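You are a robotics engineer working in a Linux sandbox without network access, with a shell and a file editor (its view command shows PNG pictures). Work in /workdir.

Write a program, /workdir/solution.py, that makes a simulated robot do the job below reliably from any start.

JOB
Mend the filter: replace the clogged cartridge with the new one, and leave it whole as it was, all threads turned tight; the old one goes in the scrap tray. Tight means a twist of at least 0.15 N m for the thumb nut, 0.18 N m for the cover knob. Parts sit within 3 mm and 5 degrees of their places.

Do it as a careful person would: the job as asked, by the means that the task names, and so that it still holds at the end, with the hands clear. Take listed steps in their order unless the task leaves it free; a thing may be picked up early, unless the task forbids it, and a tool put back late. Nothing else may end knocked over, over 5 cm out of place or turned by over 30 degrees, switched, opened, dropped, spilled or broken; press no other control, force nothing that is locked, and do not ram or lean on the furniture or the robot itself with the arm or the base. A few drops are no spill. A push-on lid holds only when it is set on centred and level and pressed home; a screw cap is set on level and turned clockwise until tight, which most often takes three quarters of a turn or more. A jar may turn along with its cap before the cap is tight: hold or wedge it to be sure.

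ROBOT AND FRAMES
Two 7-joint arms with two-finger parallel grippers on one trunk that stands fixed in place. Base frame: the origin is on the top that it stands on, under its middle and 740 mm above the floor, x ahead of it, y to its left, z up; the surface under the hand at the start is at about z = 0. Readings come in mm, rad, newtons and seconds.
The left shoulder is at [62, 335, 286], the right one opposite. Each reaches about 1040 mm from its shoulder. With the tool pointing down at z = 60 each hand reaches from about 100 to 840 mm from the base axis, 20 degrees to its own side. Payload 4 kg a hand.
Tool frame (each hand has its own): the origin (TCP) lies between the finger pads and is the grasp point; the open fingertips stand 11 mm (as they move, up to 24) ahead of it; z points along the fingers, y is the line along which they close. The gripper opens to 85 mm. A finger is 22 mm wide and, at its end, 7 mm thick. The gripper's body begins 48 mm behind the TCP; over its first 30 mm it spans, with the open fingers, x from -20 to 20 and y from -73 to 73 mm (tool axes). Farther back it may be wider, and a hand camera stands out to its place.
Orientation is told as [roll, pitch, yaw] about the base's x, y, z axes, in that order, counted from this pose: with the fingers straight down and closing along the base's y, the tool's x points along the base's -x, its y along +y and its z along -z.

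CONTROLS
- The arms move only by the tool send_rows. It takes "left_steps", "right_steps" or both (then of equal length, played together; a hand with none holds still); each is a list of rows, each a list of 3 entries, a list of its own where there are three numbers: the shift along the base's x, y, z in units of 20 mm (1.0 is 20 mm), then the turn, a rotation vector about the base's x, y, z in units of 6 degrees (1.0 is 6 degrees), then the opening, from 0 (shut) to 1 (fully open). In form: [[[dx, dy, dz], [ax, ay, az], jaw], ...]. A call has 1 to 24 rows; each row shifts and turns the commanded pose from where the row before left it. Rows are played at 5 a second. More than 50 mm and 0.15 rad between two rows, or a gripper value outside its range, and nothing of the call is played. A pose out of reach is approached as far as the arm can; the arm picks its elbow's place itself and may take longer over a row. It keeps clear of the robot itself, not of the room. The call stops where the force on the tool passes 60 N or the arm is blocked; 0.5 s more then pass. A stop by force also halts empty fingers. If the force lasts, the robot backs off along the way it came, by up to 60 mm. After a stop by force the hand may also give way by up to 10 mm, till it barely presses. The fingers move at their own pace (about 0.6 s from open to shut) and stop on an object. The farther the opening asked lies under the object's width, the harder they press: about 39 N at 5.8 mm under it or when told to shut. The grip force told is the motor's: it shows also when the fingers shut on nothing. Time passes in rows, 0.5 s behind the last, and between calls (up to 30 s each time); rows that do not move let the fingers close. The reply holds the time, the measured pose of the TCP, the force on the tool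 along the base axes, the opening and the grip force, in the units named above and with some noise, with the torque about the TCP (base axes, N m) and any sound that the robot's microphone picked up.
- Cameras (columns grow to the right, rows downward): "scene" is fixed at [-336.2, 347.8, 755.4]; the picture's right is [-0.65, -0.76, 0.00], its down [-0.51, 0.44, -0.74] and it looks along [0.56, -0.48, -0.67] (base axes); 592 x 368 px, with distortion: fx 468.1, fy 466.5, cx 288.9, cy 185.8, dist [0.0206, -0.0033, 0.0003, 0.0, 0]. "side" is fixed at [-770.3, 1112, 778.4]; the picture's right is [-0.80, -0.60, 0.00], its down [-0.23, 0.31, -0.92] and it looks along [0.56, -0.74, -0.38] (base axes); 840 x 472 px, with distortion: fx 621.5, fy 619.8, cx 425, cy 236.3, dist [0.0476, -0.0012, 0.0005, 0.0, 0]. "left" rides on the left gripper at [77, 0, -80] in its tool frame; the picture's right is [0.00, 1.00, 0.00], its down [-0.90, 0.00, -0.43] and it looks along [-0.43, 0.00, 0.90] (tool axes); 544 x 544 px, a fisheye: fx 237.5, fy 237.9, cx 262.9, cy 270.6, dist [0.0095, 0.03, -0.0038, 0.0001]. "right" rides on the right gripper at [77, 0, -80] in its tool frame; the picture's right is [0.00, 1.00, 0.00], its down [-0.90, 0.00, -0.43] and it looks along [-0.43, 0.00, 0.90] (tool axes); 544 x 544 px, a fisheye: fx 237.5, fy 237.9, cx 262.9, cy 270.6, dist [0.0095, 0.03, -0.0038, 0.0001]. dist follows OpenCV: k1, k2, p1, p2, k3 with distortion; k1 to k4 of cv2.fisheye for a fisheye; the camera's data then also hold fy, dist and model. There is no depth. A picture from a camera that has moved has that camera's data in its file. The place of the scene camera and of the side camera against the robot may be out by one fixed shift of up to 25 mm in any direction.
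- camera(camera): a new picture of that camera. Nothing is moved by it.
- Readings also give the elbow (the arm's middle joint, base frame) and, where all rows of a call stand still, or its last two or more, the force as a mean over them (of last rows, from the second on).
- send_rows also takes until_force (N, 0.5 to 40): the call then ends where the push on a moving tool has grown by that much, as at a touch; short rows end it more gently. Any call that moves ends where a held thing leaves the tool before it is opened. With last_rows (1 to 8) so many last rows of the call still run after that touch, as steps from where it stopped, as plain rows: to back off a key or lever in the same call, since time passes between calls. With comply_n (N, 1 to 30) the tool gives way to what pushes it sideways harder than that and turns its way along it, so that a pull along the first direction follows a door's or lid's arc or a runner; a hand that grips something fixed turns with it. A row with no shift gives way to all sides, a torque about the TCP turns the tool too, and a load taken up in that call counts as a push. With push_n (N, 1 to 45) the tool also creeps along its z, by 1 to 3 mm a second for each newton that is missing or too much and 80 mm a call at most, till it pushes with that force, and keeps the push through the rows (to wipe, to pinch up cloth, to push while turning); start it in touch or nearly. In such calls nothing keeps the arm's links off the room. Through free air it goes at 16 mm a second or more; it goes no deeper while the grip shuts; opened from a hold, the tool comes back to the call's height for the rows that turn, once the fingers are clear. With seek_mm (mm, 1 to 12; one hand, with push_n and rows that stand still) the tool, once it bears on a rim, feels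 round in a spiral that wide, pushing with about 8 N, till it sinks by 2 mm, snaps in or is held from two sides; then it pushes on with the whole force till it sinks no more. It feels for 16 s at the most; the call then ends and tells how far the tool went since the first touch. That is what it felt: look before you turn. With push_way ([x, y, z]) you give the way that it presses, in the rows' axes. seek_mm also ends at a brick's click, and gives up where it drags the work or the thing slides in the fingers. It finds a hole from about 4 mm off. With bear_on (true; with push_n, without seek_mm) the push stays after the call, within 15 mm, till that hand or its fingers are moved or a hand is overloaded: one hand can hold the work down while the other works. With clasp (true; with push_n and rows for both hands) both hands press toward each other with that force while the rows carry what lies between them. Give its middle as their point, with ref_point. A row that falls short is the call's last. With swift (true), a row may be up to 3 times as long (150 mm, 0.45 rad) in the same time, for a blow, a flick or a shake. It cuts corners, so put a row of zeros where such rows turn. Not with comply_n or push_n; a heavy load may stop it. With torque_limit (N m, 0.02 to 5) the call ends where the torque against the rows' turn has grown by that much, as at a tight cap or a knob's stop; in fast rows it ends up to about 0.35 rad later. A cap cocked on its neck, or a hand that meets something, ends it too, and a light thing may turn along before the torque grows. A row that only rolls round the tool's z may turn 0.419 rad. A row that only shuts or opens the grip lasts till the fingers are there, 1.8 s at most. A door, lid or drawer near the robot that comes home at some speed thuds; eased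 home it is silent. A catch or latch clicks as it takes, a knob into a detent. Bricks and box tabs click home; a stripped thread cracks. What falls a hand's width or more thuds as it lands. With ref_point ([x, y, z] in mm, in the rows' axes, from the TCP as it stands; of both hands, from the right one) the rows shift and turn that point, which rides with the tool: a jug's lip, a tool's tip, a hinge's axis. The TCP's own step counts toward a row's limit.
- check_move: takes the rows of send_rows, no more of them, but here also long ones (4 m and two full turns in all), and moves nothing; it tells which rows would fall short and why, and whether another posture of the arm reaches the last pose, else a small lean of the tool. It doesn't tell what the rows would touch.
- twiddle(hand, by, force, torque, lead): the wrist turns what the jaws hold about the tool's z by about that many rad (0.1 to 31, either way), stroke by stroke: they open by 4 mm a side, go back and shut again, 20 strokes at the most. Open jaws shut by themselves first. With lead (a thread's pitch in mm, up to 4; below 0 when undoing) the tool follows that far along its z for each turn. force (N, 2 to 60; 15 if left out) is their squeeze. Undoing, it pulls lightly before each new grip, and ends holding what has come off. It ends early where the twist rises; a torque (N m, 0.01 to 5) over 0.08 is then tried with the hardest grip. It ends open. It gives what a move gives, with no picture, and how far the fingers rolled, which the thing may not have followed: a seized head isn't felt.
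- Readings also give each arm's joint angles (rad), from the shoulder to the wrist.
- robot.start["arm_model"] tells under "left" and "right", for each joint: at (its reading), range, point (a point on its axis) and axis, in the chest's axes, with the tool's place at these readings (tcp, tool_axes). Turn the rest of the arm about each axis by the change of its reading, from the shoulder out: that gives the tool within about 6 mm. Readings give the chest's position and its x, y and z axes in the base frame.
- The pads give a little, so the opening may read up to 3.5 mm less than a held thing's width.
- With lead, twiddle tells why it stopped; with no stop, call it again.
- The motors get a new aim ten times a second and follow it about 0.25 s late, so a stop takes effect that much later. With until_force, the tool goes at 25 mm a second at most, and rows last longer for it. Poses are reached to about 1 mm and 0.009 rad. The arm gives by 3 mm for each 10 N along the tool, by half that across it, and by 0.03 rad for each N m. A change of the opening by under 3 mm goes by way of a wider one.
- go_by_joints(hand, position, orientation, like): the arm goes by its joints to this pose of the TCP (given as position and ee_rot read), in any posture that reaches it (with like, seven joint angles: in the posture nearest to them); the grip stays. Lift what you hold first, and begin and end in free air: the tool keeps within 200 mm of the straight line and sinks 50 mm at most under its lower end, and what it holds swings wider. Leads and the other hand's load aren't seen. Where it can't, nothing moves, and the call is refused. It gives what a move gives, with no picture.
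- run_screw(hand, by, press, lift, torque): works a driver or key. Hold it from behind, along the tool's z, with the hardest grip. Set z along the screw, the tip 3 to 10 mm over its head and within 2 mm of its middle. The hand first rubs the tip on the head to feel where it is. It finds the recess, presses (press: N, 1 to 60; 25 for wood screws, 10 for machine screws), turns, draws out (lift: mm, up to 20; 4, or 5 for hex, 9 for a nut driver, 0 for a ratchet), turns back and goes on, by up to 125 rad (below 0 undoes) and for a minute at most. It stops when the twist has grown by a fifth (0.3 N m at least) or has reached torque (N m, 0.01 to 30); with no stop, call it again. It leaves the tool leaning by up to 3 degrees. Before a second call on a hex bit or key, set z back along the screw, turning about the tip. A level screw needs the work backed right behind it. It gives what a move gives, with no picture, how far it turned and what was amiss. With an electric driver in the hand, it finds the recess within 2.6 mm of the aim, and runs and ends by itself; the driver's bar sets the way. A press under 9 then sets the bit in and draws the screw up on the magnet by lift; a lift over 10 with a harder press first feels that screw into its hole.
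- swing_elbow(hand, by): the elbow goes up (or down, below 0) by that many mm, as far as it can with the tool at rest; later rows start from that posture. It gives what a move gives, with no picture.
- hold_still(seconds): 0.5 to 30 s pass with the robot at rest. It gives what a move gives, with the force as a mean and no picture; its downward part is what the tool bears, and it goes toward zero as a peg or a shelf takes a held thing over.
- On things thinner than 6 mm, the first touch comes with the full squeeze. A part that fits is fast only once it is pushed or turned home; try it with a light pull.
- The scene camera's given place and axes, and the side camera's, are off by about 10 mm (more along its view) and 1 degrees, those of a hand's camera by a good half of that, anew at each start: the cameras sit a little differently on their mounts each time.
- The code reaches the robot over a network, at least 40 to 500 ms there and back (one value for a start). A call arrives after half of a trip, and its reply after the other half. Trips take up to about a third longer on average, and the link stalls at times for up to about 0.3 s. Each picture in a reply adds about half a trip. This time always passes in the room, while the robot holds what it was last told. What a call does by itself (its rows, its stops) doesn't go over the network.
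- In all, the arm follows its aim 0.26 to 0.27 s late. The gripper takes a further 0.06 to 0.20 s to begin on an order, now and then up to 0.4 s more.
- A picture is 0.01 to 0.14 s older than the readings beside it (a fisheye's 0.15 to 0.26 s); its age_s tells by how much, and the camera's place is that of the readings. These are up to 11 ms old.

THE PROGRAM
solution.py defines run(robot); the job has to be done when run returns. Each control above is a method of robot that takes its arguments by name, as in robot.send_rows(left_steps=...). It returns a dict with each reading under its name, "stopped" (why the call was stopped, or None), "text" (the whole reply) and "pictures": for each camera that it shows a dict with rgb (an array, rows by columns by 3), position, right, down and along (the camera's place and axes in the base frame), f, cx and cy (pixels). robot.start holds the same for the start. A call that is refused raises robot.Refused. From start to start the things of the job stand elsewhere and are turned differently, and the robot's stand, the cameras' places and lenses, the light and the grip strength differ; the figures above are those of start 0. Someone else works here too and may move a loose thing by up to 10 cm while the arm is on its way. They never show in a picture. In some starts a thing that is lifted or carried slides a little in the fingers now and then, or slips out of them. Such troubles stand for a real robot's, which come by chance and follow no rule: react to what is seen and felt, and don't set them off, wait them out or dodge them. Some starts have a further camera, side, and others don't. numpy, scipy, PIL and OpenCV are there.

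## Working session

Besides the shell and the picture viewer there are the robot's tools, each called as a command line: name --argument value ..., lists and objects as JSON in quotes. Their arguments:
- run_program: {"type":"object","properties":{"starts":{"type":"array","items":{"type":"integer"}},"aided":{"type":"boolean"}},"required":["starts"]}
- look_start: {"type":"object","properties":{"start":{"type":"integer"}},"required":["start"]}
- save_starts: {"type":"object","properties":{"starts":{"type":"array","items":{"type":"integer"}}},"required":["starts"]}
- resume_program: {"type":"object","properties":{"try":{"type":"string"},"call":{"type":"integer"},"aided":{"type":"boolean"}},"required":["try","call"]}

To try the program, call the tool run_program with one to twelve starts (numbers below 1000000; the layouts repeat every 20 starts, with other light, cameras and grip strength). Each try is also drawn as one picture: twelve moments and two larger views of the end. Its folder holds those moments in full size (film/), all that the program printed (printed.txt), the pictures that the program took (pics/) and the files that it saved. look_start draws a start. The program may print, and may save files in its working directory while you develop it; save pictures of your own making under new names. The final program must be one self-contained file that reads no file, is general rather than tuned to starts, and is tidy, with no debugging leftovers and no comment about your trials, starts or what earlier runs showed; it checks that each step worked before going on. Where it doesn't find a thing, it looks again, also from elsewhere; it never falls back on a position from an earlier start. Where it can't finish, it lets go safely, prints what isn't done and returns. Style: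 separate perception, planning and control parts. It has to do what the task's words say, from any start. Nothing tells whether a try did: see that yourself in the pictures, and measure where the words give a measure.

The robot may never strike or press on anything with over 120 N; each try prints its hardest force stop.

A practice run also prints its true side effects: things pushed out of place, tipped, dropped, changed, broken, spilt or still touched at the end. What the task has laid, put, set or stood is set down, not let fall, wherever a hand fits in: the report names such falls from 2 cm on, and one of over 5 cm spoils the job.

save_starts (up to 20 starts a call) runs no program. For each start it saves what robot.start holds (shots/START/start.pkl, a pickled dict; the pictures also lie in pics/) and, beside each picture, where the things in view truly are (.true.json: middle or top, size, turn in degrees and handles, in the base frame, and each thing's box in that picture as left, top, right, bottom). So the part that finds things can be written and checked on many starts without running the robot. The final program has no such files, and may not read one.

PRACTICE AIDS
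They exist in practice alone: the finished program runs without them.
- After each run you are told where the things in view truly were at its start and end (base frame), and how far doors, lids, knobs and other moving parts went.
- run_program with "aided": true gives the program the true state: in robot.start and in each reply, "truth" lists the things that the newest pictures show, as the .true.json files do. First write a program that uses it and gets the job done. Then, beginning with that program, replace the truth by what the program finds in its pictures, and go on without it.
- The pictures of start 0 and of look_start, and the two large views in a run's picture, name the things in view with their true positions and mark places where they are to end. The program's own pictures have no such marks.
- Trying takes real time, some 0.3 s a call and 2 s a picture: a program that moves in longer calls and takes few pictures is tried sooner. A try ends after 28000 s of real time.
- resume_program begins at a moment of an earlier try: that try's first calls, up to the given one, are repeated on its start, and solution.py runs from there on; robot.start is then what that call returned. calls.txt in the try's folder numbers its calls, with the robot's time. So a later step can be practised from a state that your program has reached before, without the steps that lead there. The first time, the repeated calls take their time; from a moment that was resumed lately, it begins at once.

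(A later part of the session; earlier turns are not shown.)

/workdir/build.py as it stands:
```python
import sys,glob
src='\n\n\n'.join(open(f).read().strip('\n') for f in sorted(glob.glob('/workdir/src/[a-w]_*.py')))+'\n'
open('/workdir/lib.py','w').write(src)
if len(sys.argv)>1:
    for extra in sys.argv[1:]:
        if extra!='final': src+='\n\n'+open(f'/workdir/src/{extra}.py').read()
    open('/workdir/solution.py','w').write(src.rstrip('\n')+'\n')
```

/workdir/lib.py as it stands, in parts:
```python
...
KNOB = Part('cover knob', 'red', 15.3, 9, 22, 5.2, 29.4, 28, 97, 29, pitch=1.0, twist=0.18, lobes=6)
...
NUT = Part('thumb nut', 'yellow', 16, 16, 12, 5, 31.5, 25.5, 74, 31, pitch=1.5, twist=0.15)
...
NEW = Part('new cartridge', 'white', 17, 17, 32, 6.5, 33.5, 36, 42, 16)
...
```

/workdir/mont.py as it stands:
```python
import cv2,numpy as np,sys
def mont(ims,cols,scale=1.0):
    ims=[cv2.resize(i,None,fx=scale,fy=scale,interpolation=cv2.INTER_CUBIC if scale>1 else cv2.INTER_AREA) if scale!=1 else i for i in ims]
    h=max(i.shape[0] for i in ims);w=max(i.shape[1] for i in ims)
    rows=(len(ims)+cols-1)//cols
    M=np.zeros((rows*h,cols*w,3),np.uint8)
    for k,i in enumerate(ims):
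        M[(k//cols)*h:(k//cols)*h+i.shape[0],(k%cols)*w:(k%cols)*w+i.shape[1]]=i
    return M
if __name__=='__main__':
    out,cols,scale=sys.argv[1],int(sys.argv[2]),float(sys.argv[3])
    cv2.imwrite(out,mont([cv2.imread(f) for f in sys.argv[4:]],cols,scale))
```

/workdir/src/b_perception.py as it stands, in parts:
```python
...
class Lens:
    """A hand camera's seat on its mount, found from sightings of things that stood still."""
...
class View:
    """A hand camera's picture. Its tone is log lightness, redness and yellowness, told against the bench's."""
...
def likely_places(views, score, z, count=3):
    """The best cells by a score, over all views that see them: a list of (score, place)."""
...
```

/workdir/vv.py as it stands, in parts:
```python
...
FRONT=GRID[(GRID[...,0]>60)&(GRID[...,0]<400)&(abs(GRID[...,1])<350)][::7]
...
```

View /workdir/runs/030_start120/film.png

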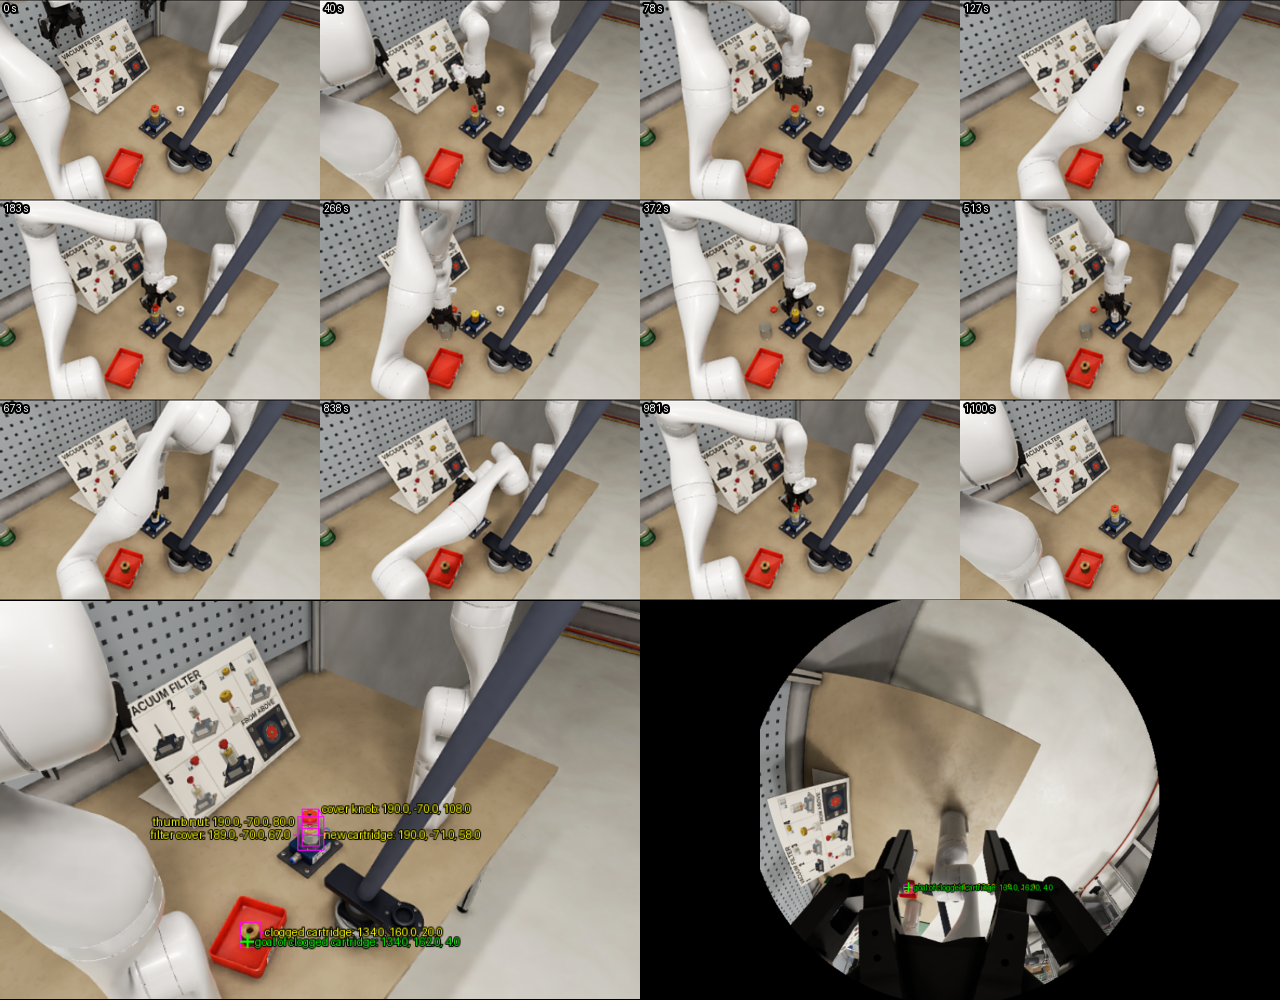

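```bash
cd /workdir; ls runs/030_start120 runs/030_start120/pics | head -70; cat runs/030_start120/printed.txt; sed -n 1,3p runs/030_start120/calls.txt | cut -c1-300; grep -n camera runs/030_start120/calls.txt | cut -c1-80 | tail -25
```

```text
runs/030_start120:
calls.txt
film
film.png
pics
printed.txt
solution.py

runs/030_start120/pics:
000_left.json
000_left.png
000_right.json
000_right.png
000_scene.json
000_scene.png
000_side.json
000_side.png
008_left.json
008_left.png
010_right.json
010_right.png
017_right.json
017_right.png
021_right.json
021_right.png
026_right.json
026_right.png
031_right.json
031_right.png
036_right.json
036_right.png
040_right.json
040_right.png
044_right.json
044_right.png
052_left.json
052_left.png
055_left.json
055_left.png
060_left.json
060_left.png
064_left.json
064_left.png
067_left.json
067_left.png
072_left.json
072_left.png
076_left.json
076_left.png
080_left.json
080_left.png
167_left.json
167_left.png
170_left.json
170_left.png
182_left.json
182_left.png
186_left.json
186_left.png
266_left.json
266_left.png
274_right.json
274_right.png
279_right.json
279_right.png
286_right.json
286_right.png
292_right.json
292_right.png
299_left.json
The thumb nut is tight, with 0.34 N m.
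Mishap: the cover knob was lost.
The cover knob is tight, with 0.39 N m.
1 0.9 s send_rows
2 1.8 s send_rows
3 9.7 s go_by_joints
280:280 523.2 s camera
284:284 526.4 s camera
360:360 684.2 s camera
364:364 688.3 s camera
367:367 690.7 s camera
386:386 725.1 s camera
389:389 727.5 s camera
401:401 746.2 s camera
404:404 749.2 s camera
408:408 755.4 s camera
411:411 760.3 s camera
414:414 765.2 s camera
445:445 852.2 s camera
448:448 857.4 s camera
451:451 862.2 s camera
454:454 867.3 s camera
457:457 873.6 s camera
460:460 876.4 s camera
468:468 887.3 s camera
471:471 890.7 s camera
474:474 896.0 s camera
485:485 913.9 s camera
488:488 916.9 s camera
491:491 919.2 s camera
579:579 1089.2 s camera
```

```bash
cd /workdir && sed -n 385,402p runs/030_start120/calls.txt | tr '\n' ';'; python3 - <<'E'
import cv2,glob
from mont import mont
ims=[]
for n in (386,389,401,408,411,448,454,474,491):
    f=glob.glob('runs/030_start120/pics/%d_*.png'%n)[0];im=cv2.imread(f);cv2.putText(im,str(n),(4,24),0,0.8,(0,255,255),2);ims.append(cv2.resize(im,(440,440),interpolation=cv2.INTER_AREA))
cv2.imwrite('v/a.png',mont(ims,3))
E
```

```text
385 725.0 s send_rows;386 725.1 s camera;387 725.9 s check_move;388 727.4 s send_rows;389 727.5 s camera;390 728.9 s send_rows;391 732.1 s send_rows;392 733.4 s send_rows;393 734.4 s send_rows;394 734.8 s check_move;395 737.7 s send_rows;396 739.0 s send_rows;397 741.4 s send_rows;398 741.8 s check_move;399 744.8 s send_rows;400 746.1 s send_rows;401 746.2 s camera;402 747.2 s check_move;Traceback (most recent call last):
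  File "<stdin>", line 5, in <module>
IndexError: list index out of range
```

View /workdir/v/a.png

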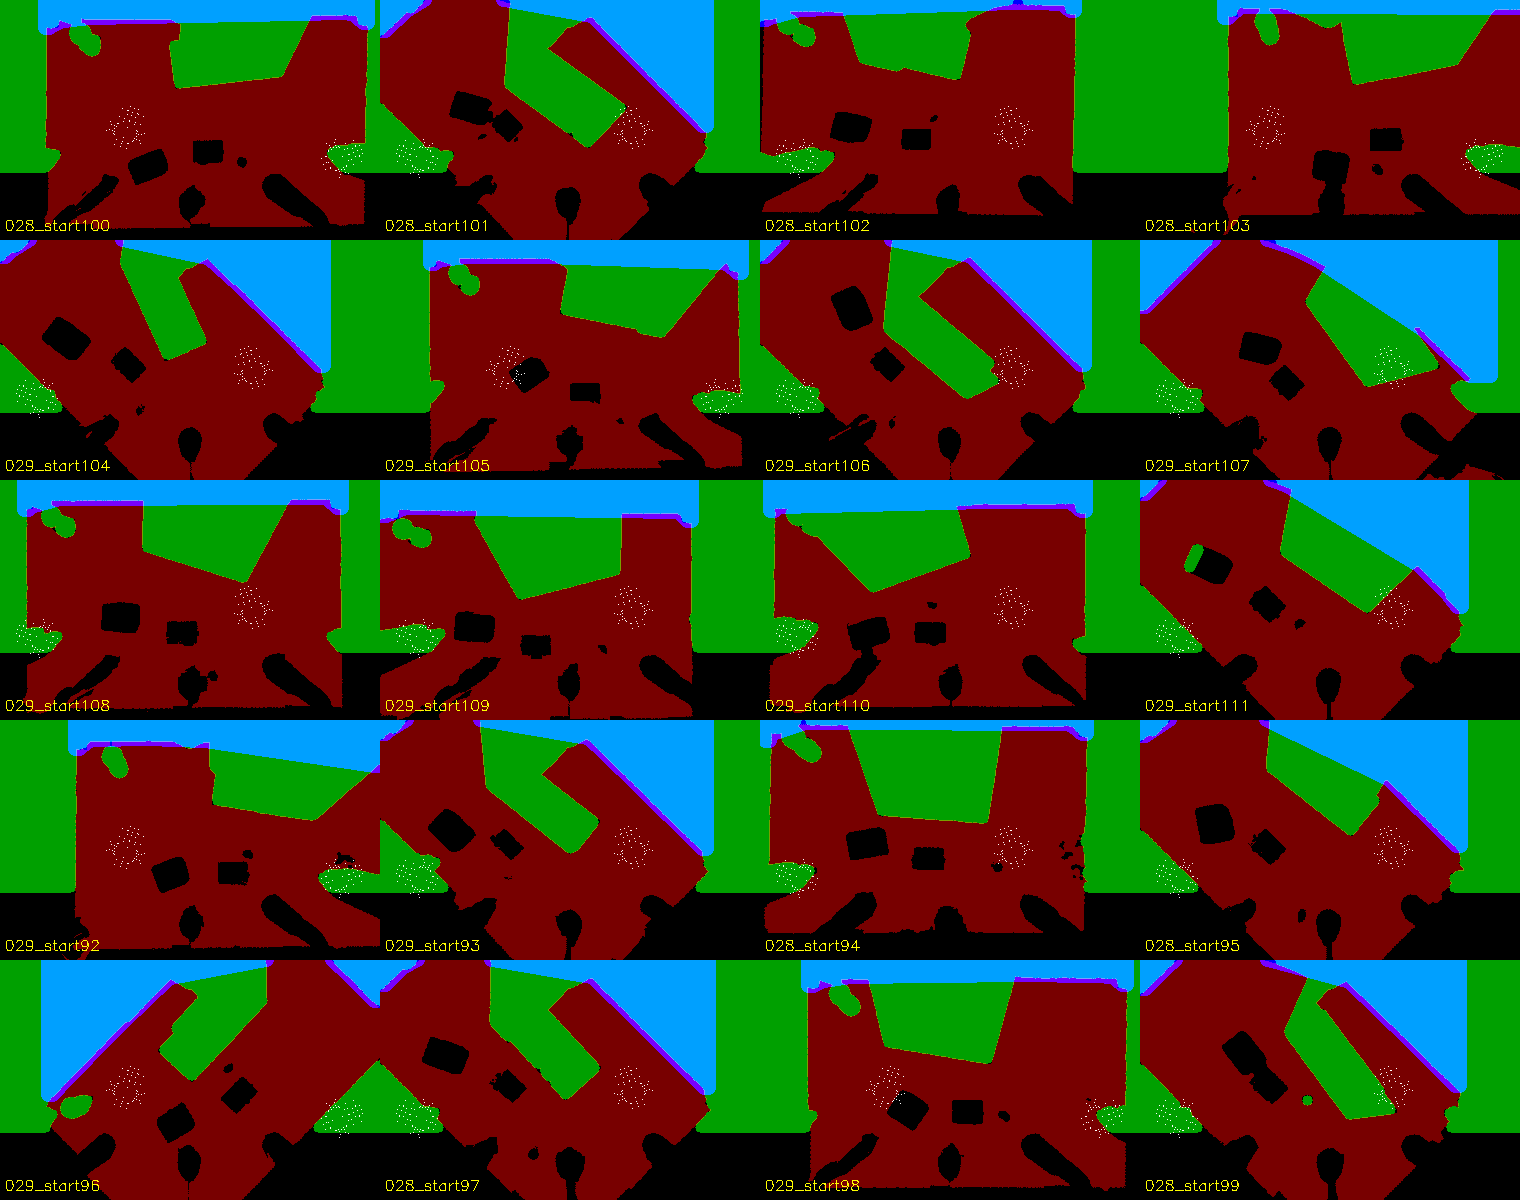

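```bash
cd /workdir && ls runs/030_start120/pics/*.png | xargs -n1 basename | tail -22 | tr '\n' ' '; python3 - <<'E'
import cv2,glob,os
from mont import mont
F=sorted(glob.glob('runs/030_start120/pics/*.png'))[-20:]
ims=[]
for f in [F[i] for i in (0,1,2,4,5,8,10,15,18)]:
    im=cv2.imread(f);cv2.putText(im,os.path.basename(f),(4,24),0,0.8,(0,255,255),2);ims.append(cv2.resize(im,(440,440),interpolation=cv2.INTER_AREA))
cv2.imwrite('v/b.png',mont(ims,3))
E
```

```text
413_left.png 416_left.png 436_left.png 439_left.png 451_left.png 454_left.png 459_left.png 462_left.png 465_left.png 498_left.png 501_left.png 504_left.png 507_left.png 510_left.png 513_left.png 522_left.png 525_left.png 528_left.png 539_left.png 542_left.png 545_left.png 636_left.png 
```

View /workdir/v/b.png

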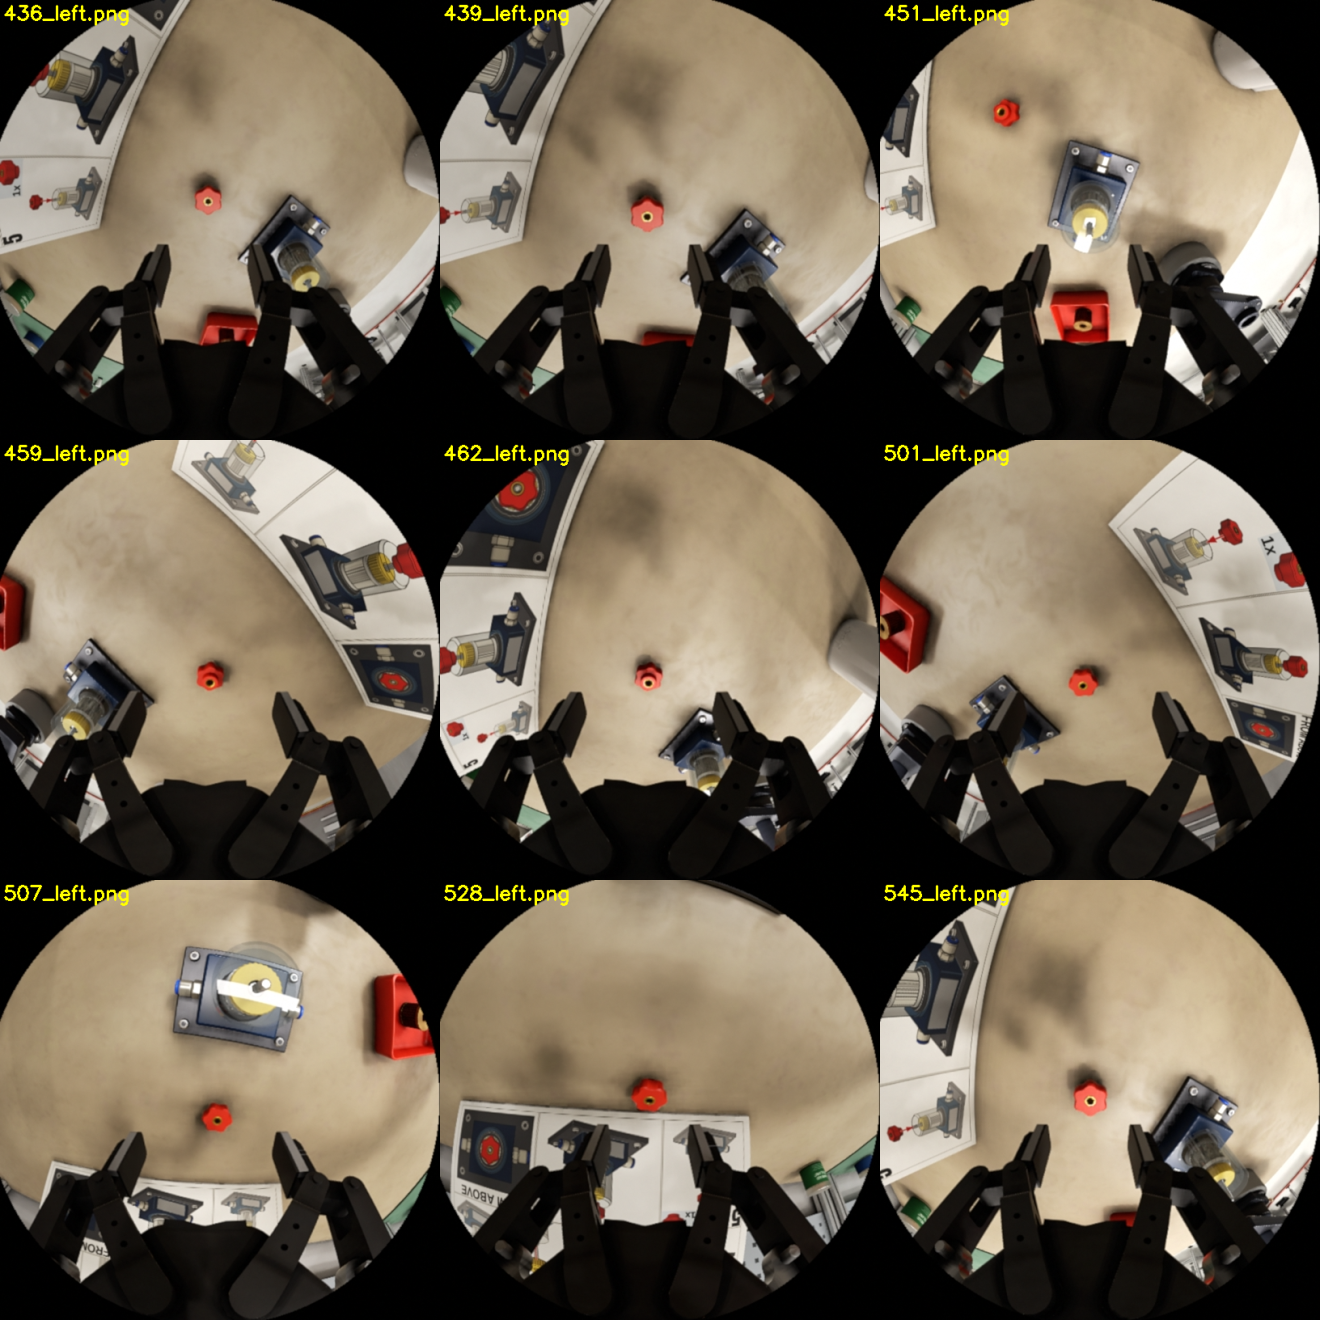

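run_program --starts '[124,125,126,127,128,129,130,131,145,147,148,149]'

```text
start 124: the program ran to its end; ended at 1001 s after 460 calls; force stops 0; side effects: none; picture: runs/031_start124/film.png
truly, at the start (base frame, mm): new cartridge middle [124.0, 190.0, 16.0], turned 108.0 degrees; filter cover middle [297.0, 240.0, 67.0], turned -135.0 degrees; thumb nut middle [297.0, 240.0, 80.0], turned -135.0 degrees; cover knob middle [297.0, 240.0, 108.0], turned -135.0 degrees; clogged cartridge middle [297.0, 240.0, 58.0], turned -135.0 degrees; vac scrap top [391.0, 473.0, 4.0], turned -127.0 degrees; filter leaflet middle [539.0, 102.0, 133.0], turned -155.0 degrees; scrap tray middle [391.0, 473.0, 18.0], turned -127.0 degrees
truly, at the end (base frame, mm): new cartridge middle [297.0, 239.0, 58.0], turned 119.0 degrees; filter cover middle [297.0, 241.0, 67.0], turned -157.0 degrees; thumb nut middle [297.0, 240.0, 80.0], turned -143.0 degrees; cover knob middle [297.0, 240.0, 108.0], turned 65.0 degrees; clogged cartridge middle [390.0, 473.0, 20.0], turned -148.0 degrees; vac scrap top [391.0, 473.0, 4.0], turned -127.0 degrees
The thumb nut is tight, with 0.34 N m.
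The cover knob is tight, with 0.40 N m.

start 125: the program ran to its end; ended at 908 s after 481 calls; force stops 0; side effects: none; picture: runs/031_start125/film.png
truly, at the start (base frame, mm): new cartridge middle [81.0, -201.0, 16.0], turned 129.0 degrees; filter cover middle [190.0, -70.0, 67.0], turned -90.0 degrees; thumb nut middle [190.0, -70.0, 80.0], turned -90.0 degrees; cover knob middle [190.0, -70.0, 108.0], turned -90.0 degrees; clogged cartridge middle [190.0, -70.0, 58.0], turned -90.0 degrees; vac scrap top [261.0, 150.0, 4.0], turned -55.0 degrees; filter leaflet middle [551.0, -196.0, 133.0], turned -101.0 degrees; scrap tray middle [261.0, 150.0, 18.0], turned -55.0 degrees; thread sealant tin middle [605.0, 390.0, 38.0], turned -76.0 degrees
truly, at the end (base frame, mm): new cartridge middle [191.0, -69.0, 58.0], turned 87.0 degrees; filter cover middle [190.0, -70.0, 67.0], turned -90.0 degrees; thumb nut middle [190.0, -70.0, 80.0], turned 124.0 degrees; cover knob middle [190.0, -70.0, 108.0], turned 100.0 degrees; clogged cartridge middle [261.0, 150.0, 20.0], turned -179.0 degrees; vac scrap top [261.0, 150.0, 4.0], turned -55.0 degrees; scrap tray middle [261.0, 150.0, 18.0], turned -55.0 degrees
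The thumb nut is tight, with 0.31 N m.
The cover knob is tight, with 0.37 N m.

start 126: the program ran to its end; ended at 997 s after 456 calls; force stops 0; side effects: none; picture: runs/031_start126/film.png
truly, at the start (base frame, mm): new cartridge middle [77.0, 215.0, 16.0], turned -95.0 degrees; filter cover middle [297.0, 240.0, 67.0], turned -135.0 degrees; thumb nut middle [297.0, 240.0, 80.0], turned -135.0 degrees; cover knob middle [297.0, 240.0, 108.0], turned -135.0 degrees; clogged cartridge middle [297.0, 240.0, 58.0], turned -135.0 degrees; vac scrap top [509.0, 373.0, 4.0], turned -158.0 degrees; filter leaflet middle [367.0, 36.0, 133.0], turned -130.0 degrees; scrap tray middle [509.0, 373.0, 18.0], turned -158.0 degrees
truly, at the end (base frame, mm): new cartridge middle [297.0, 241.0, 58.0], turned 3.0 degrees; filter cover middle [297.0, 241.0, 67.0], turned -135.0 degrees; thumb nut middle [297.0, 240.0, 80.0], turned -142.0 degrees; cover knob middle [297.0, 240.0, 108.0], turned 66.0 degrees; clogged cartridge middle [509.0, 371.0, 20.0], turned 137.0 degrees; vac scrap top [509.0, 373.0, 4.0], turned -158.0 degrees
The thumb nut is tight, with 0.33 N m.
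The cover knob is tight, with 0.40 N m.

start 127: the program ran to its end; ended at 564 s after 323 calls; force stops 0; side effects: none; picture: runs/031_start127/film.png
truly, at the start (base frame, mm): new cartridge middle [-4.0, 267.0, 16.0], turned 165.0 degrees; filter cover middle [226.0, 170.0, 67.0], turned -135.0 degrees; thumb nut middle [226.0, 170.0, 80.0], turned -135.0 degrees; cover knob middle [226.0, 170.0, 108.0], turned -135.0 degrees; clogged cartridge middle [226.0, 170.0, 58.0], turned -135.0 degrees; vac scrap top [362.0, 274.0, 4.0], turned -105.0 degrees; filter leaflet middle [435.0, -104.0, 133.0], turned -145.0 degrees; scrap tray middle [362.0, 274.0, 18.0], turned -105.0 degrees
truly, at the end (base frame, mm): new cartridge middle [227.0, 170.0, 58.0], turned 81.0 degrees; filter cover middle [316.0, 77.0, 31.0], turned -149.0 degrees; thumb nut middle [40.0, 54.0, 6.0], turned 123.0 degrees; cover knob middle [228.0, 39.0, 11.0], turned -24.0 degrees; clogged cartridge middle [362.0, 273.0, 20.0], turned 160.0 degrees; vac scrap top [362.0, 274.0, 4.0], turned -105.0 degrees; filter leaflet middle [435.0, -104.0, 133.0], turned -145.0 degrees
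Mishap: the new cartridge was lost.
Mishap: the thumb nut is out of reach.
Mishap: the thumb nut is out of reach.
Mishap: the thumb nut is out of reach.
Mishap: the thumb nut is out of reach.
Mishap: the thumb nut is out of reach.
Mishap: the thumb nut is out of reach.
Mishap: the thumb nut is out of reach.
Mishap: the thumb nut is out of reach.
Stopped, since the thumb nut is out of reach. Not done: put on the thumb nut, put on the cover, put on the cover knob.

start 128: the program ran to its end; ended at 1049 s after 488 calls; force stops 0; side effects: none; picture: runs/031_start128/film.png
truly, at the start (base frame, mm): new cartridge middle [32.0, -86.0, 16.0], turned 107.0 degrees; filter cover middle [190.0, 30.0, 67.0], turned -90.0 degrees; thumb nut middle [190.0, 30.0, 80.0], turned -90.0 degrees; cover knob middle [190.0, 30.0, 108.0], turned -90.0 degrees; clogged cartridge middle [190.0, 30.0, 58.0], turned -90.0 degrees; vac scrap top [251.0, 268.0, 4.0], turned -95.0 degrees; filter leaflet middle [545.0, -45.0, 133.0], turned -108.0 degrees; scrap tray middle [251.0, 268.0, 18.0], turned -95.0 degrees; thread sealant tin middle [605.0, 490.0, 38.0], turned -76.0 degrees
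truly, at the end (base frame, mm): new cartridge middle [189.0, 30.0, 58.0], turned 57.0 degrees; filter cover middle [189.0, 30.0, 67.0], turned -91.0 degrees; thumb nut middle [190.0, 30.0, 80.0], turned 131.0 degrees; cover knob middle [190.0, 30.0, 108.0], turned 104.0 degrees; clogged cartridge middle [250.0, 268.0, 20.0], turned -146.0 degrees; vac scrap top [251.0, 268.0, 4.0], turned -95.0 degrees
The thumb nut is tight, with 0.36 N m.
The cover knob is tight, with 0.51 N m.

start 129: the program ran to its end; ended at 1102 s after 505 calls; force stops 0; side effects: none; picture: runs/031_start129/film.png
truly, at the start (base frame, mm): new cartridge middle [131.0, -133.0, 16.0], turned -48.0 degrees; filter cover middle [140.0, 130.0, 67.0], turned -90.0 degrees; thumb nut middle [140.0, 130.0, 80.0], turned -90.0 degrees; cover knob middle [140.0, 130.0, 108.0], turned -90.0 degrees; clogged cartridge middle [140.0, 130.0, 58.0], turned -90.0 degrees; vac scrap top [210.0, 371.0, 4.0], turned -94.0 degrees; filter leaflet middle [462.0, 24.0, 133.0], turned -75.0 degrees; thread sealant tin middle [555.0, 590.0, 38.0], turned -76.0 degrees; scrap tray middle [210.0, 371.0, 18.0], turned -94.0 degrees
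truly, at the end (base frame, mm): new cartridge middle [140.0, 130.0, 58.0], turned -37.0 degrees; filter cover middle [139.0, 130.0, 67.0], turned -88.0 degrees; thumb nut middle [140.0, 130.0, 80.0], turned 141.0 degrees; cover knob middle [140.0, 130.0, 108.0], turned 133.0 degrees; clogged cartridge middle [212.0, 368.0, 20.0], turned 179.0 degrees; vac scrap top [210.0, 371.0, 4.0], turned -94.0 degrees
Mishap: the cover was lost.
The thumb nut is tight, with 0.33 N m.
The cover knob is tight, with 0.38 N m.

start 130: the program ran to its end; ended at 932 s after 448 calls; force stops 0; side effects: none; picture: runs/031_start130/film.png
truly, at the start (base frame, mm): new cartridge middle [299.0, 73.0, 16.0], turned 175.0 degrees; filter cover middle [190.0, 80.0, 67.0], turned -90.0 degrees; thumb nut middle [190.0, 80.0, 80.0], turned -90.0 degrees; cover knob middle [190.0, 80.0, 108.0], turned -90.0 degrees; clogged cartridge middle [190.0, 80.0, 58.0], turned -90.0 degrees; vac scrap top [192.0, 317.0, 4.0], turned -74.0 degrees; filter leaflet middle [506.0, 145.0, 133.0], turned -70.0 degrees; thread sealant tin middle [605.0, 540.0, 38.0], turned -76.0 degrees; scrap tray middle [192.0, 317.0, 18.0], turned -74.0 degrees
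truly, at the end (base frame, mm): new cartridge middle [190.0, 79.0, 58.0], turned -173.0 degrees; filter cover middle [190.0, 80.0, 67.0], turned -90.0 degrees; thumb nut middle [190.0, 80.0, 80.0], turned 134.0 degrees; cover knob middle [190.0, 80.0, 108.0], turned 129.0 degrees; clogged cartridge middle [194.0, 315.0, 20.0], turned -142.0 degrees; vac scrap top [192.0, 317.0, 4.0], turned -74.0 degrees
The thumb nut is tight, with 0.32 N m.
The cover knob is tight, with 0.37 N m.

start 131: the program ran to its end; ended at 948 s after 467 calls; force stops 0; side effects: none; picture: runs/031_start131/film.png
truly, at the start (base frame, mm): new cartridge middle [222.0, 115.0, 16.0], turned -136.0 degrees; filter cover middle [297.0, 240.0, 67.0], turned -135.0 degrees; thumb nut middle [297.0, 240.0, 80.0], turned -135.0 degrees; cover knob middle [297.0, 240.0, 108.0], turned -135.0 degrees; clogged cartridge middle [297.0, 240.0, 58.0], turned -135.0 degrees; vac scrap top [444.0, 461.0, 4.0], turned -114.0 degrees; filter leaflet middle [459.0, -34.0, 133.0], turned -124.0 degrees; scrap tray middle [444.0, 461.0, 18.0], turned -114.0 degrees
truly, at the end (base frame, mm): new cartridge middle [297.0, 241.0, 58.0], turned -168.0 degrees; filter cover middle [296.0, 241.0, 66.0], turned -107.0 degrees; thumb nut middle [297.0, 240.0, 80.0], turned 125.0 degrees; cover knob middle [297.0, 240.0, 108.0], turned 35.0 degrees; clogged cartridge middle [444.0, 458.0, 20.0], turned -124.0 degrees; vac scrap top [444.0, 461.0, 4.0], turned -114.0 degrees
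The thumb nut is tight, with 0.39 N m.
The cover knob is tight, with 0.38 N m.

start 145: the program ran to its end; ended at 877 s after 474 calls; force stops 0; side effects: none; picture: runs/031_start145/film.png
truly, at the start (base frame, mm): new cartridge middle [81.0, -201.0, 16.0], turned 129.0 degrees; filter cover middle [190.0, -70.0, 67.0], turned -90.0 degrees; thumb nut middle [190.0, -70.0, 80.0], turned -90.0 degrees; cover knob middle [190.0, -70.0, 108.0], turned -90.0 degrees; clogged cartridge middle [190.0, -70.0, 58.0], turned -90.0 degrees; vac scrap top [261.0, 150.0, 4.0], turned -55.0 degrees; filter leaflet middle [551.0, -196.0, 133.0], turned -101.0 degrees; scrap tray middle [261.0, 150.0, 18.0], turned -55.0 degrees
truly, at the end (base frame, mm): new cartridge middle [191.0, -70.0, 58.0], turned 87.0 degrees; filter cover middle [189.0, -70.0, 67.0], turned -90.0 degrees; thumb nut middle [190.0, -70.0, 80.0], turned 140.0 degrees; cover knob middle [190.0, -70.0, 108.0], turned 105.0 degrees; clogged cartridge middle [261.0, 151.0, 20.0], turned 29.0 degrees; vac scrap top [261.0, 150.0, 4.0], turned -55.0 degrees; scrap tray middle [261.0, 150.0, 18.0], turned -55.0 degrees
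The thumb nut is tight, with 0.36 N m.
The cover knob is tight, with 0.43 N m.

start 147: the program ran to its end; ended at 1014 s after 512 calls; force stops 0; side effects: none; picture: runs/031_start147/film.png
truly, at the start (base frame, mm): new cartridge middle [-4.0, 267.0, 16.0], turned 165.0 degrees; filter cover middle [226.0, 170.0, 67.0], turned -135.0 degrees; thumb nut middle [226.0, 170.0, 80.0], turned -135.0 degrees; cover knob middle [226.0, 170.0, 108.0], turned -135.0 degrees; clogged cartridge middle [226.0, 170.0, 58.0], turned -135.0 degrees; vac scrap top [362.0, 274.0, 4.0], turned -105.0 degrees; filter leaflet middle [435.0, -104.0, 133.0], turned -145.0 degrees; scrap tray middle [362.0, 274.0, 18.0], turned -105.0 degrees
truly, at the end (base frame, mm): new cartridge middle [226.0, 169.0, 58.0], turned 21.0 degrees; filter cover middle [226.0, 169.0, 67.0], turned -165.0 degrees; thumb nut middle [226.0, 170.0, 80.0], turned -138.0 degrees; cover knob middle [226.0, 170.0, 108.0], turned 68.0 degrees; clogged cartridge middle [363.0, 272.0, 20.0], turned 176.0 degrees; vac scrap top [362.0, 274.0, 4.0], turned -105.0 degrees; filter leaflet middle [435.0, -104.0, 133.0], turned -145.0 degrees
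The thumb nut is tight, with 0.31 N m.
The cover knob is tight, with 0.37 N m.

start 148: the program ran to its end; ended at 1082 s after 502 calls; force stops 0; side effects: none; picture: runs/031_start148/film.png
truly, at the start (base frame, mm): new cartridge middle [32.0, -86.0, 16.0], turned 107.0 degrees; filter cover middle [190.0, 30.0, 67.0], turned -90.0 degrees; thumb nut middle [190.0, 30.0, 80.0], turned -90.0 degrees; cover knob middle [190.0, 30.0, 108.0], turned -90.0 degrees; clogged cartridge middle [190.0, 30.0, 58.0], turned -90.0 degrees; vac scrap top [251.0, 268.0, 4.0], turned -95.0 degrees; filter leaflet middle [545.0, -45.0, 133.0], turned -108.0 degrees; thread sealant tin middle [605.0, 490.0, 38.0], turned -76.0 degrees; scrap tray middle [251.0, 268.0, 18.0], turned -95.0 degrees
truly, at the end (base frame, mm): new cartridge middle [189.0, 29.0, 58.0], turned 58.0 degrees; filter cover middle [190.0, 30.0, 67.0], turned -90.0 degrees; thumb nut middle [190.0, 30.0, 80.0], turned 99.0 degrees; cover knob middle [190.0, 30.0, 108.0], turned 126.0 degrees; clogged cartridge middle [251.0, 269.0, 20.0], turned -146.0 degrees; vac scrap top [251.0, 268.0, 4.0], turned -95.0 degrees
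The thumb nut is tight, with 0.35 N m.
The cover knob is tight, with 0.43 N m.

start 149: the program ran to its end; ended at 991 s after 507 calls; force stops 0; side effects: none; picture: runs/031_start149/film.png
truly, at the start (base frame, mm): new cartridge middle [131.0, -133.0, 16.0], turned -48.0 degrees; filter cover middle [140.0, 130.0, 67.0], turned -90.0 degrees; thumb nut middle [140.0, 130.0, 80.0], turned -90.0 degrees; cover knob middle [140.0, 130.0, 108.0], turned -90.0 degrees; clogged cartridge middle [140.0, 130.0, 58.0], turned -90.0 degrees; vac scrap top [210.0, 371.0, 4.0], turned -94.0 degrees; filter leaflet middle [462.0, 24.0, 133.0], turned -75.0 degrees; thread sealant tin middle [555.0, 590.0, 38.0], turned -76.0 degrees; scrap tray middle [210.0, 371.0, 18.0], turned -94.0 degrees
truly, at the end (base frame, mm): new cartridge middle [140.0, 129.0, 58.0], turned -5.0 degrees; filter cover middle [139.0, 130.0, 66.0], turned -90.0 degrees; thumb nut middle [140.0, 130.0, 80.0], turned 139.0 degrees; cover knob middle [140.0, 130.0, 108.0], turned 116.0 degrees; clogged cartridge middle [211.0, 370.0, 20.0], turned -172.0 degrees; vac scrap top [210.0, 371.0, 4.0], turned -94.0 degrees
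The thumb nut is tight, with 0.31 N m.
The cover knob is tight, with 0.43 N m.
```

```bash
cd /workdir; ls runs/031_start127/pics/*.png | xargs -n1 basename | tail -26 | tr '\n' ' '; tail -32 runs/031_start127/calls.txt | tr '\n' ';'; python3 - <<'E'
import cv2,glob,os
from mont import mont
F=sorted(glob.glob('runs/031_start127/pics/*.png'))[-15:]
ims=[]
for f in [F[i] for i in (0,3,5,6,8,10,12,13,14)]:
    im=cv2.imread(f);cv2.putText(im,os.path.basename(f),(4,24),0,0.8,(0,255,255),2);ims.append(cv2.resize(im,(440,440),interpolation=cv2.INTER_AREA))
cv2.imwrite('v/b.png',mont(ims,3))
E
```

```text
043_left.png 051_right.png 054_right.png 059_right.png 063_right.png 066_right.png 071_right.png 075_right.png 079_right.png 169_right.png 172_right.png 184_right.png 188_right.png 260_right.png 263_right.png 269_right.png 276_right.png 282_right.png 293_right.png 296_right.png 309_right.png 312_right.png 323_right.png 327_right.png 330_right.png 333_right.png 292 504.0 s send_rows;293 505.0 s send_rows;294 506.2 s send_rows;295 507.1 s send_rows;296 507.4 s check_move;297 509.9 s send_rows;298 515.3 s send_rows;299 520.5 s send_rows;300 521.5 s send_rows;301 522.3 s send_rows;302 523.5 s send_rows;303 527.4 s send_rows;304 528.2 s send_rows;305 530.7 s send_rows;306 534.5 s send_rows;307 537.2 s send_rows;308 538.0 s send_rows;309 540.5 s send_rows;310 541.6 s send_rows;311 544.0 s send_rows;312 545.0 s send_rows;313 547.4 s send_rows;314 548.2 s send_rows;315 550.4 s send_rows;316 551.2 s send_rows;317 553.5 s send_rows;318 554.3 s send_rows;319 556.4 s send_rows;320 557.3 s send_rows;321 557.6 s check_move;322 562.0 s send_rows;323 564.0 s go_by_joints;
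```

View /workdir/v/b.png

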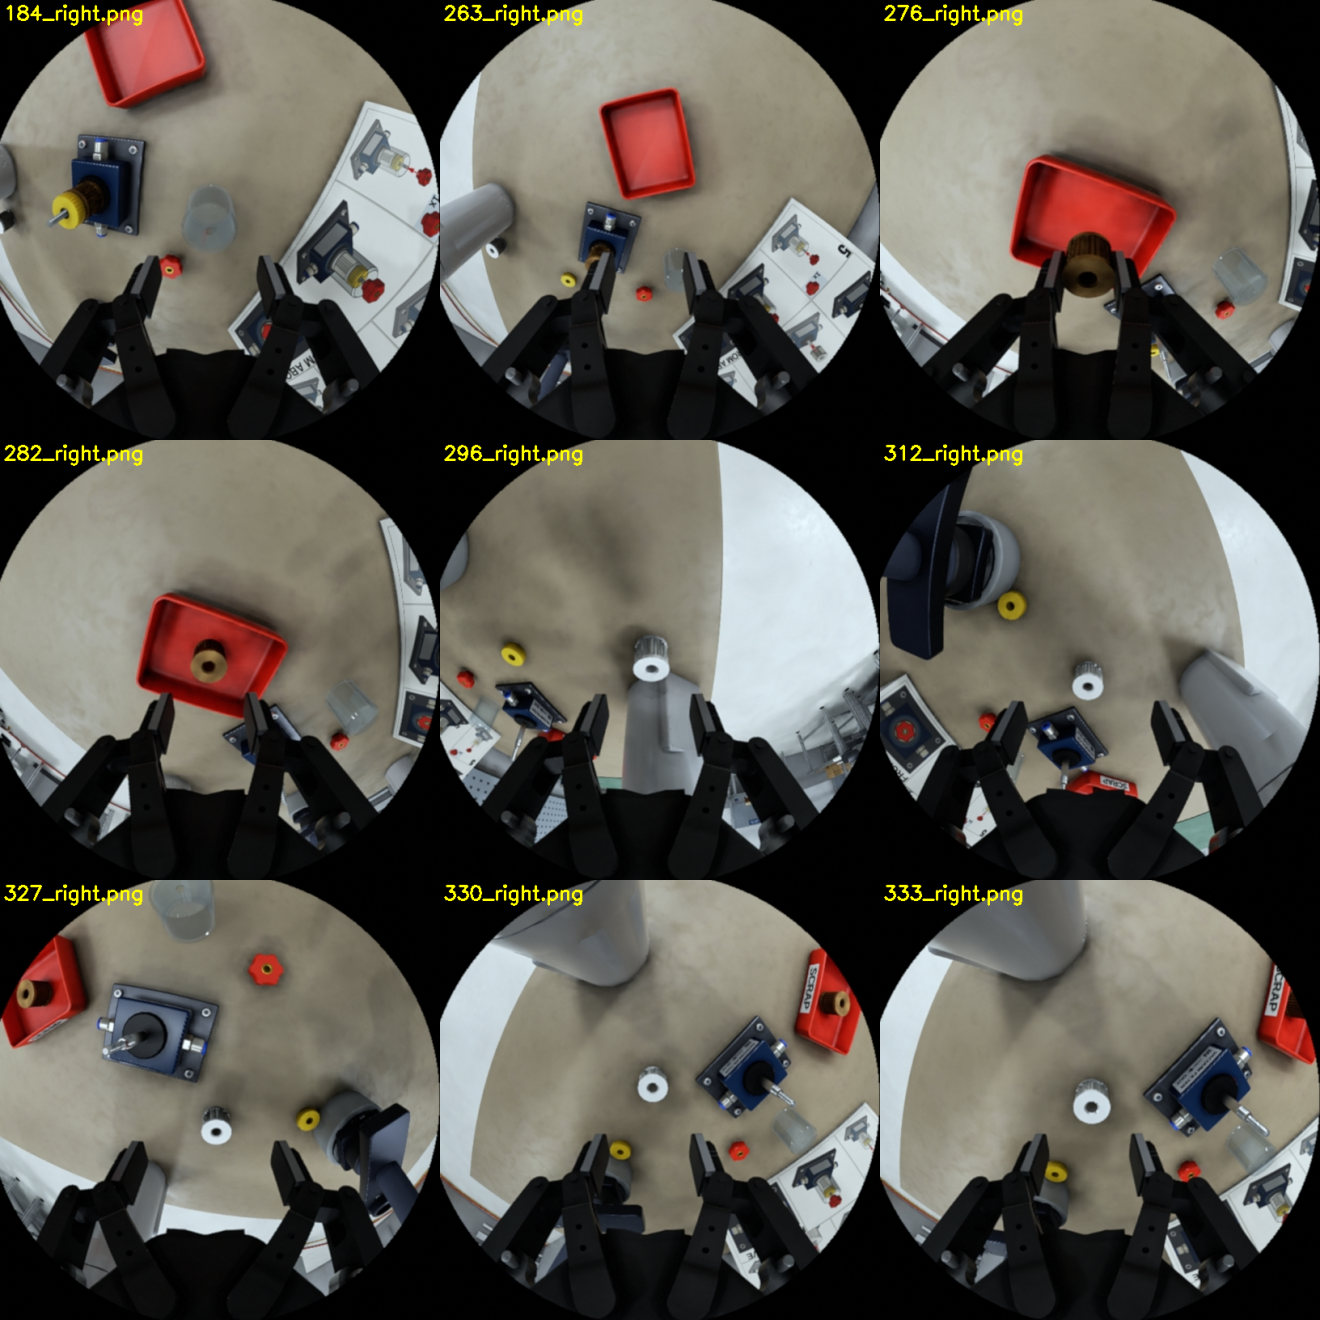

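View /workdir/runs/031_start127/film.png

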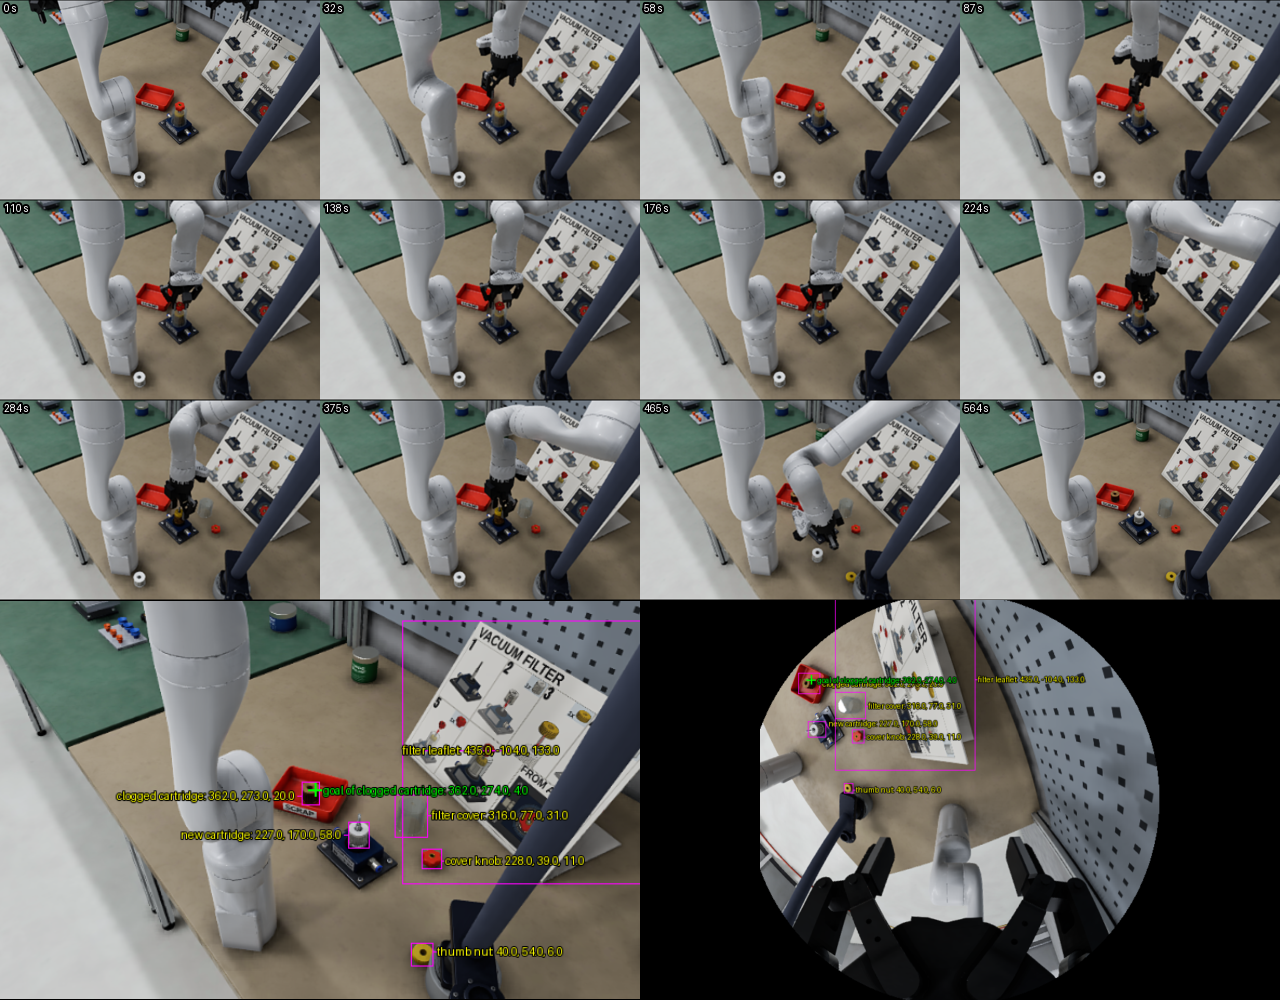

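```bash
cd /workdir && cat runs/031_start127/pics/309_right.json | head -30; sed -n 250,292p runs/031_start127/calls.txt | tr '\n' ';'; cat > t30.py <<'E'
import json,glob,cv2,numpy as np,os,sys
from vv import *
def load(run,name):
    P=json.load(open(f'runs/{run}/pics/{name}.json'));P['rgb']=cv2.imread(f'runs/{run}/pics/{name}.png')[...,::-1].copy();return P
if __name__=='__main__':
    run=sys.argv[1]
    for name in sys.argv[2:]:
        P=load(run,name);v=View(P,Lens(),FRONT)
        out=[]
        for p in (NUT,NEW,KNOB):
            s,pl=likely_places([v],partial(part_score,part=p),p.height)[0];out.append((p.name[:7],round(s,2),pl))
        print(name,np.round(P['position']),out)
E
python3 t30.py 031_start127 260_right 263_right 293_right 296_right 309_right 312_right 323_right 330_right
```

```text
{"position": [134.2, 193.7, 319.0], "right": [0.9916, -0.1288, 0.0015], "down": [-0.117, -0.8958, 0.4288], "along": [-0.0539, -0.4254, -0.9034], "f": 237.5, "cx": 262.9, "cy": 270.6, "fy": 237.9, "dist": [0.0095, 0.03, -0.0038, 0.0001], "model": "fisheye", "age_s": 0.238}250 443.9 s check_move;251 448.4 s send_rows;252 448.5 s camera;253 449.4 s check_move;254 453.6 s send_rows;255 453.7 s camera;256 454.9 s send_rows;257 458.1 s send_rows;258 459.4 s send_rows;259 460.2 s send_rows;260 460.9 s check_move;261 464.5 s send_rows;262 465.7 s send_rows;263 471.2 s send_rows;264 473.2 s send_rows;265 473.6 s check_move;266 475.6 s send_rows;267 475.7 s camera;268 476.9 s check_move;269 480.9 s send_rows;270 481.0 s camera;271 481.7 s check_move;272 481.8 s check_move;273 481.9 s check_move;274 482.0 s check_move;275 482.1 s check_move;276 482.2 s check_move;277 482.3 s check_move;278 482.4 s check_move;279 482.7 s check_move;280 486.7 s send_rows;281 486.9 s camera;282 487.4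 s check_move;283 491.5 s send_rows;284 491.6 s camera;285 493.1 s check_move;286 497.1 s send_rows;287 497.2 s camera;288 498.0 s check_move;289 499.4 s send_rows;290 499.5 s camera;291 500.8 s send_rows;292 504.0 s send_rows;260_right [107. 204. 176.] [('thumb n', 0.77, array([100., 132.])), ('new car', 0.76, array([  0., 252.])), ('cover k', 0.72, array([220.,  40.]))]
263_right [367. 277. 272.] [('thumb n', 0.58, array([104., 128.])), ('new car', 0.23, array([508., 112.])), ('cover k', 0.75, array([232.,  40.]))]
293_right [  1. 223. 321.] [('thumb n', 0.77, array([ 92., 128.])), ('new car', 0.77, array([ -4., 252.])), ('cover k', 0.74, array([220.,  40.]))]
296_right [-106.  189.  151.] [('thumb n', 0.76, array([100., 140.])), ('new car', 0.62, array([ -4., 260.])), ('cover k', 0.62, array([200.,  60.]))]
309_right [134. 194. 319.] [('thumb n', 0.63, array([48., 56.])), ('new car', 0.77, array([100., 160.])), ('cover k', 0.76, array([220.,  40.]))]
312_right [ -9. 129. 207.] [('thumb n', 0.59, array([44., 64.])), ('new car', 0.77, array([100., 156.])), ('cover k', 0.21, array([304., 324.]))]
323_right [107. 224. 319.] [('thumb n', 0.61, array([48., 56.])), ('new car', 0.77, array([100., 160.])), ('cover k', 0.76, array([220.,  40.]))]
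330_right [100. 237. 231.] [('thumb n', 0.4, array([48., 60.])), ('new car', 0.77, array([100., 160.])), ('cover k', 0.66, array([224.,  40.]))]
```

```bash
cd /workdir && python3 build.py dev
```

```text
(no output)
```

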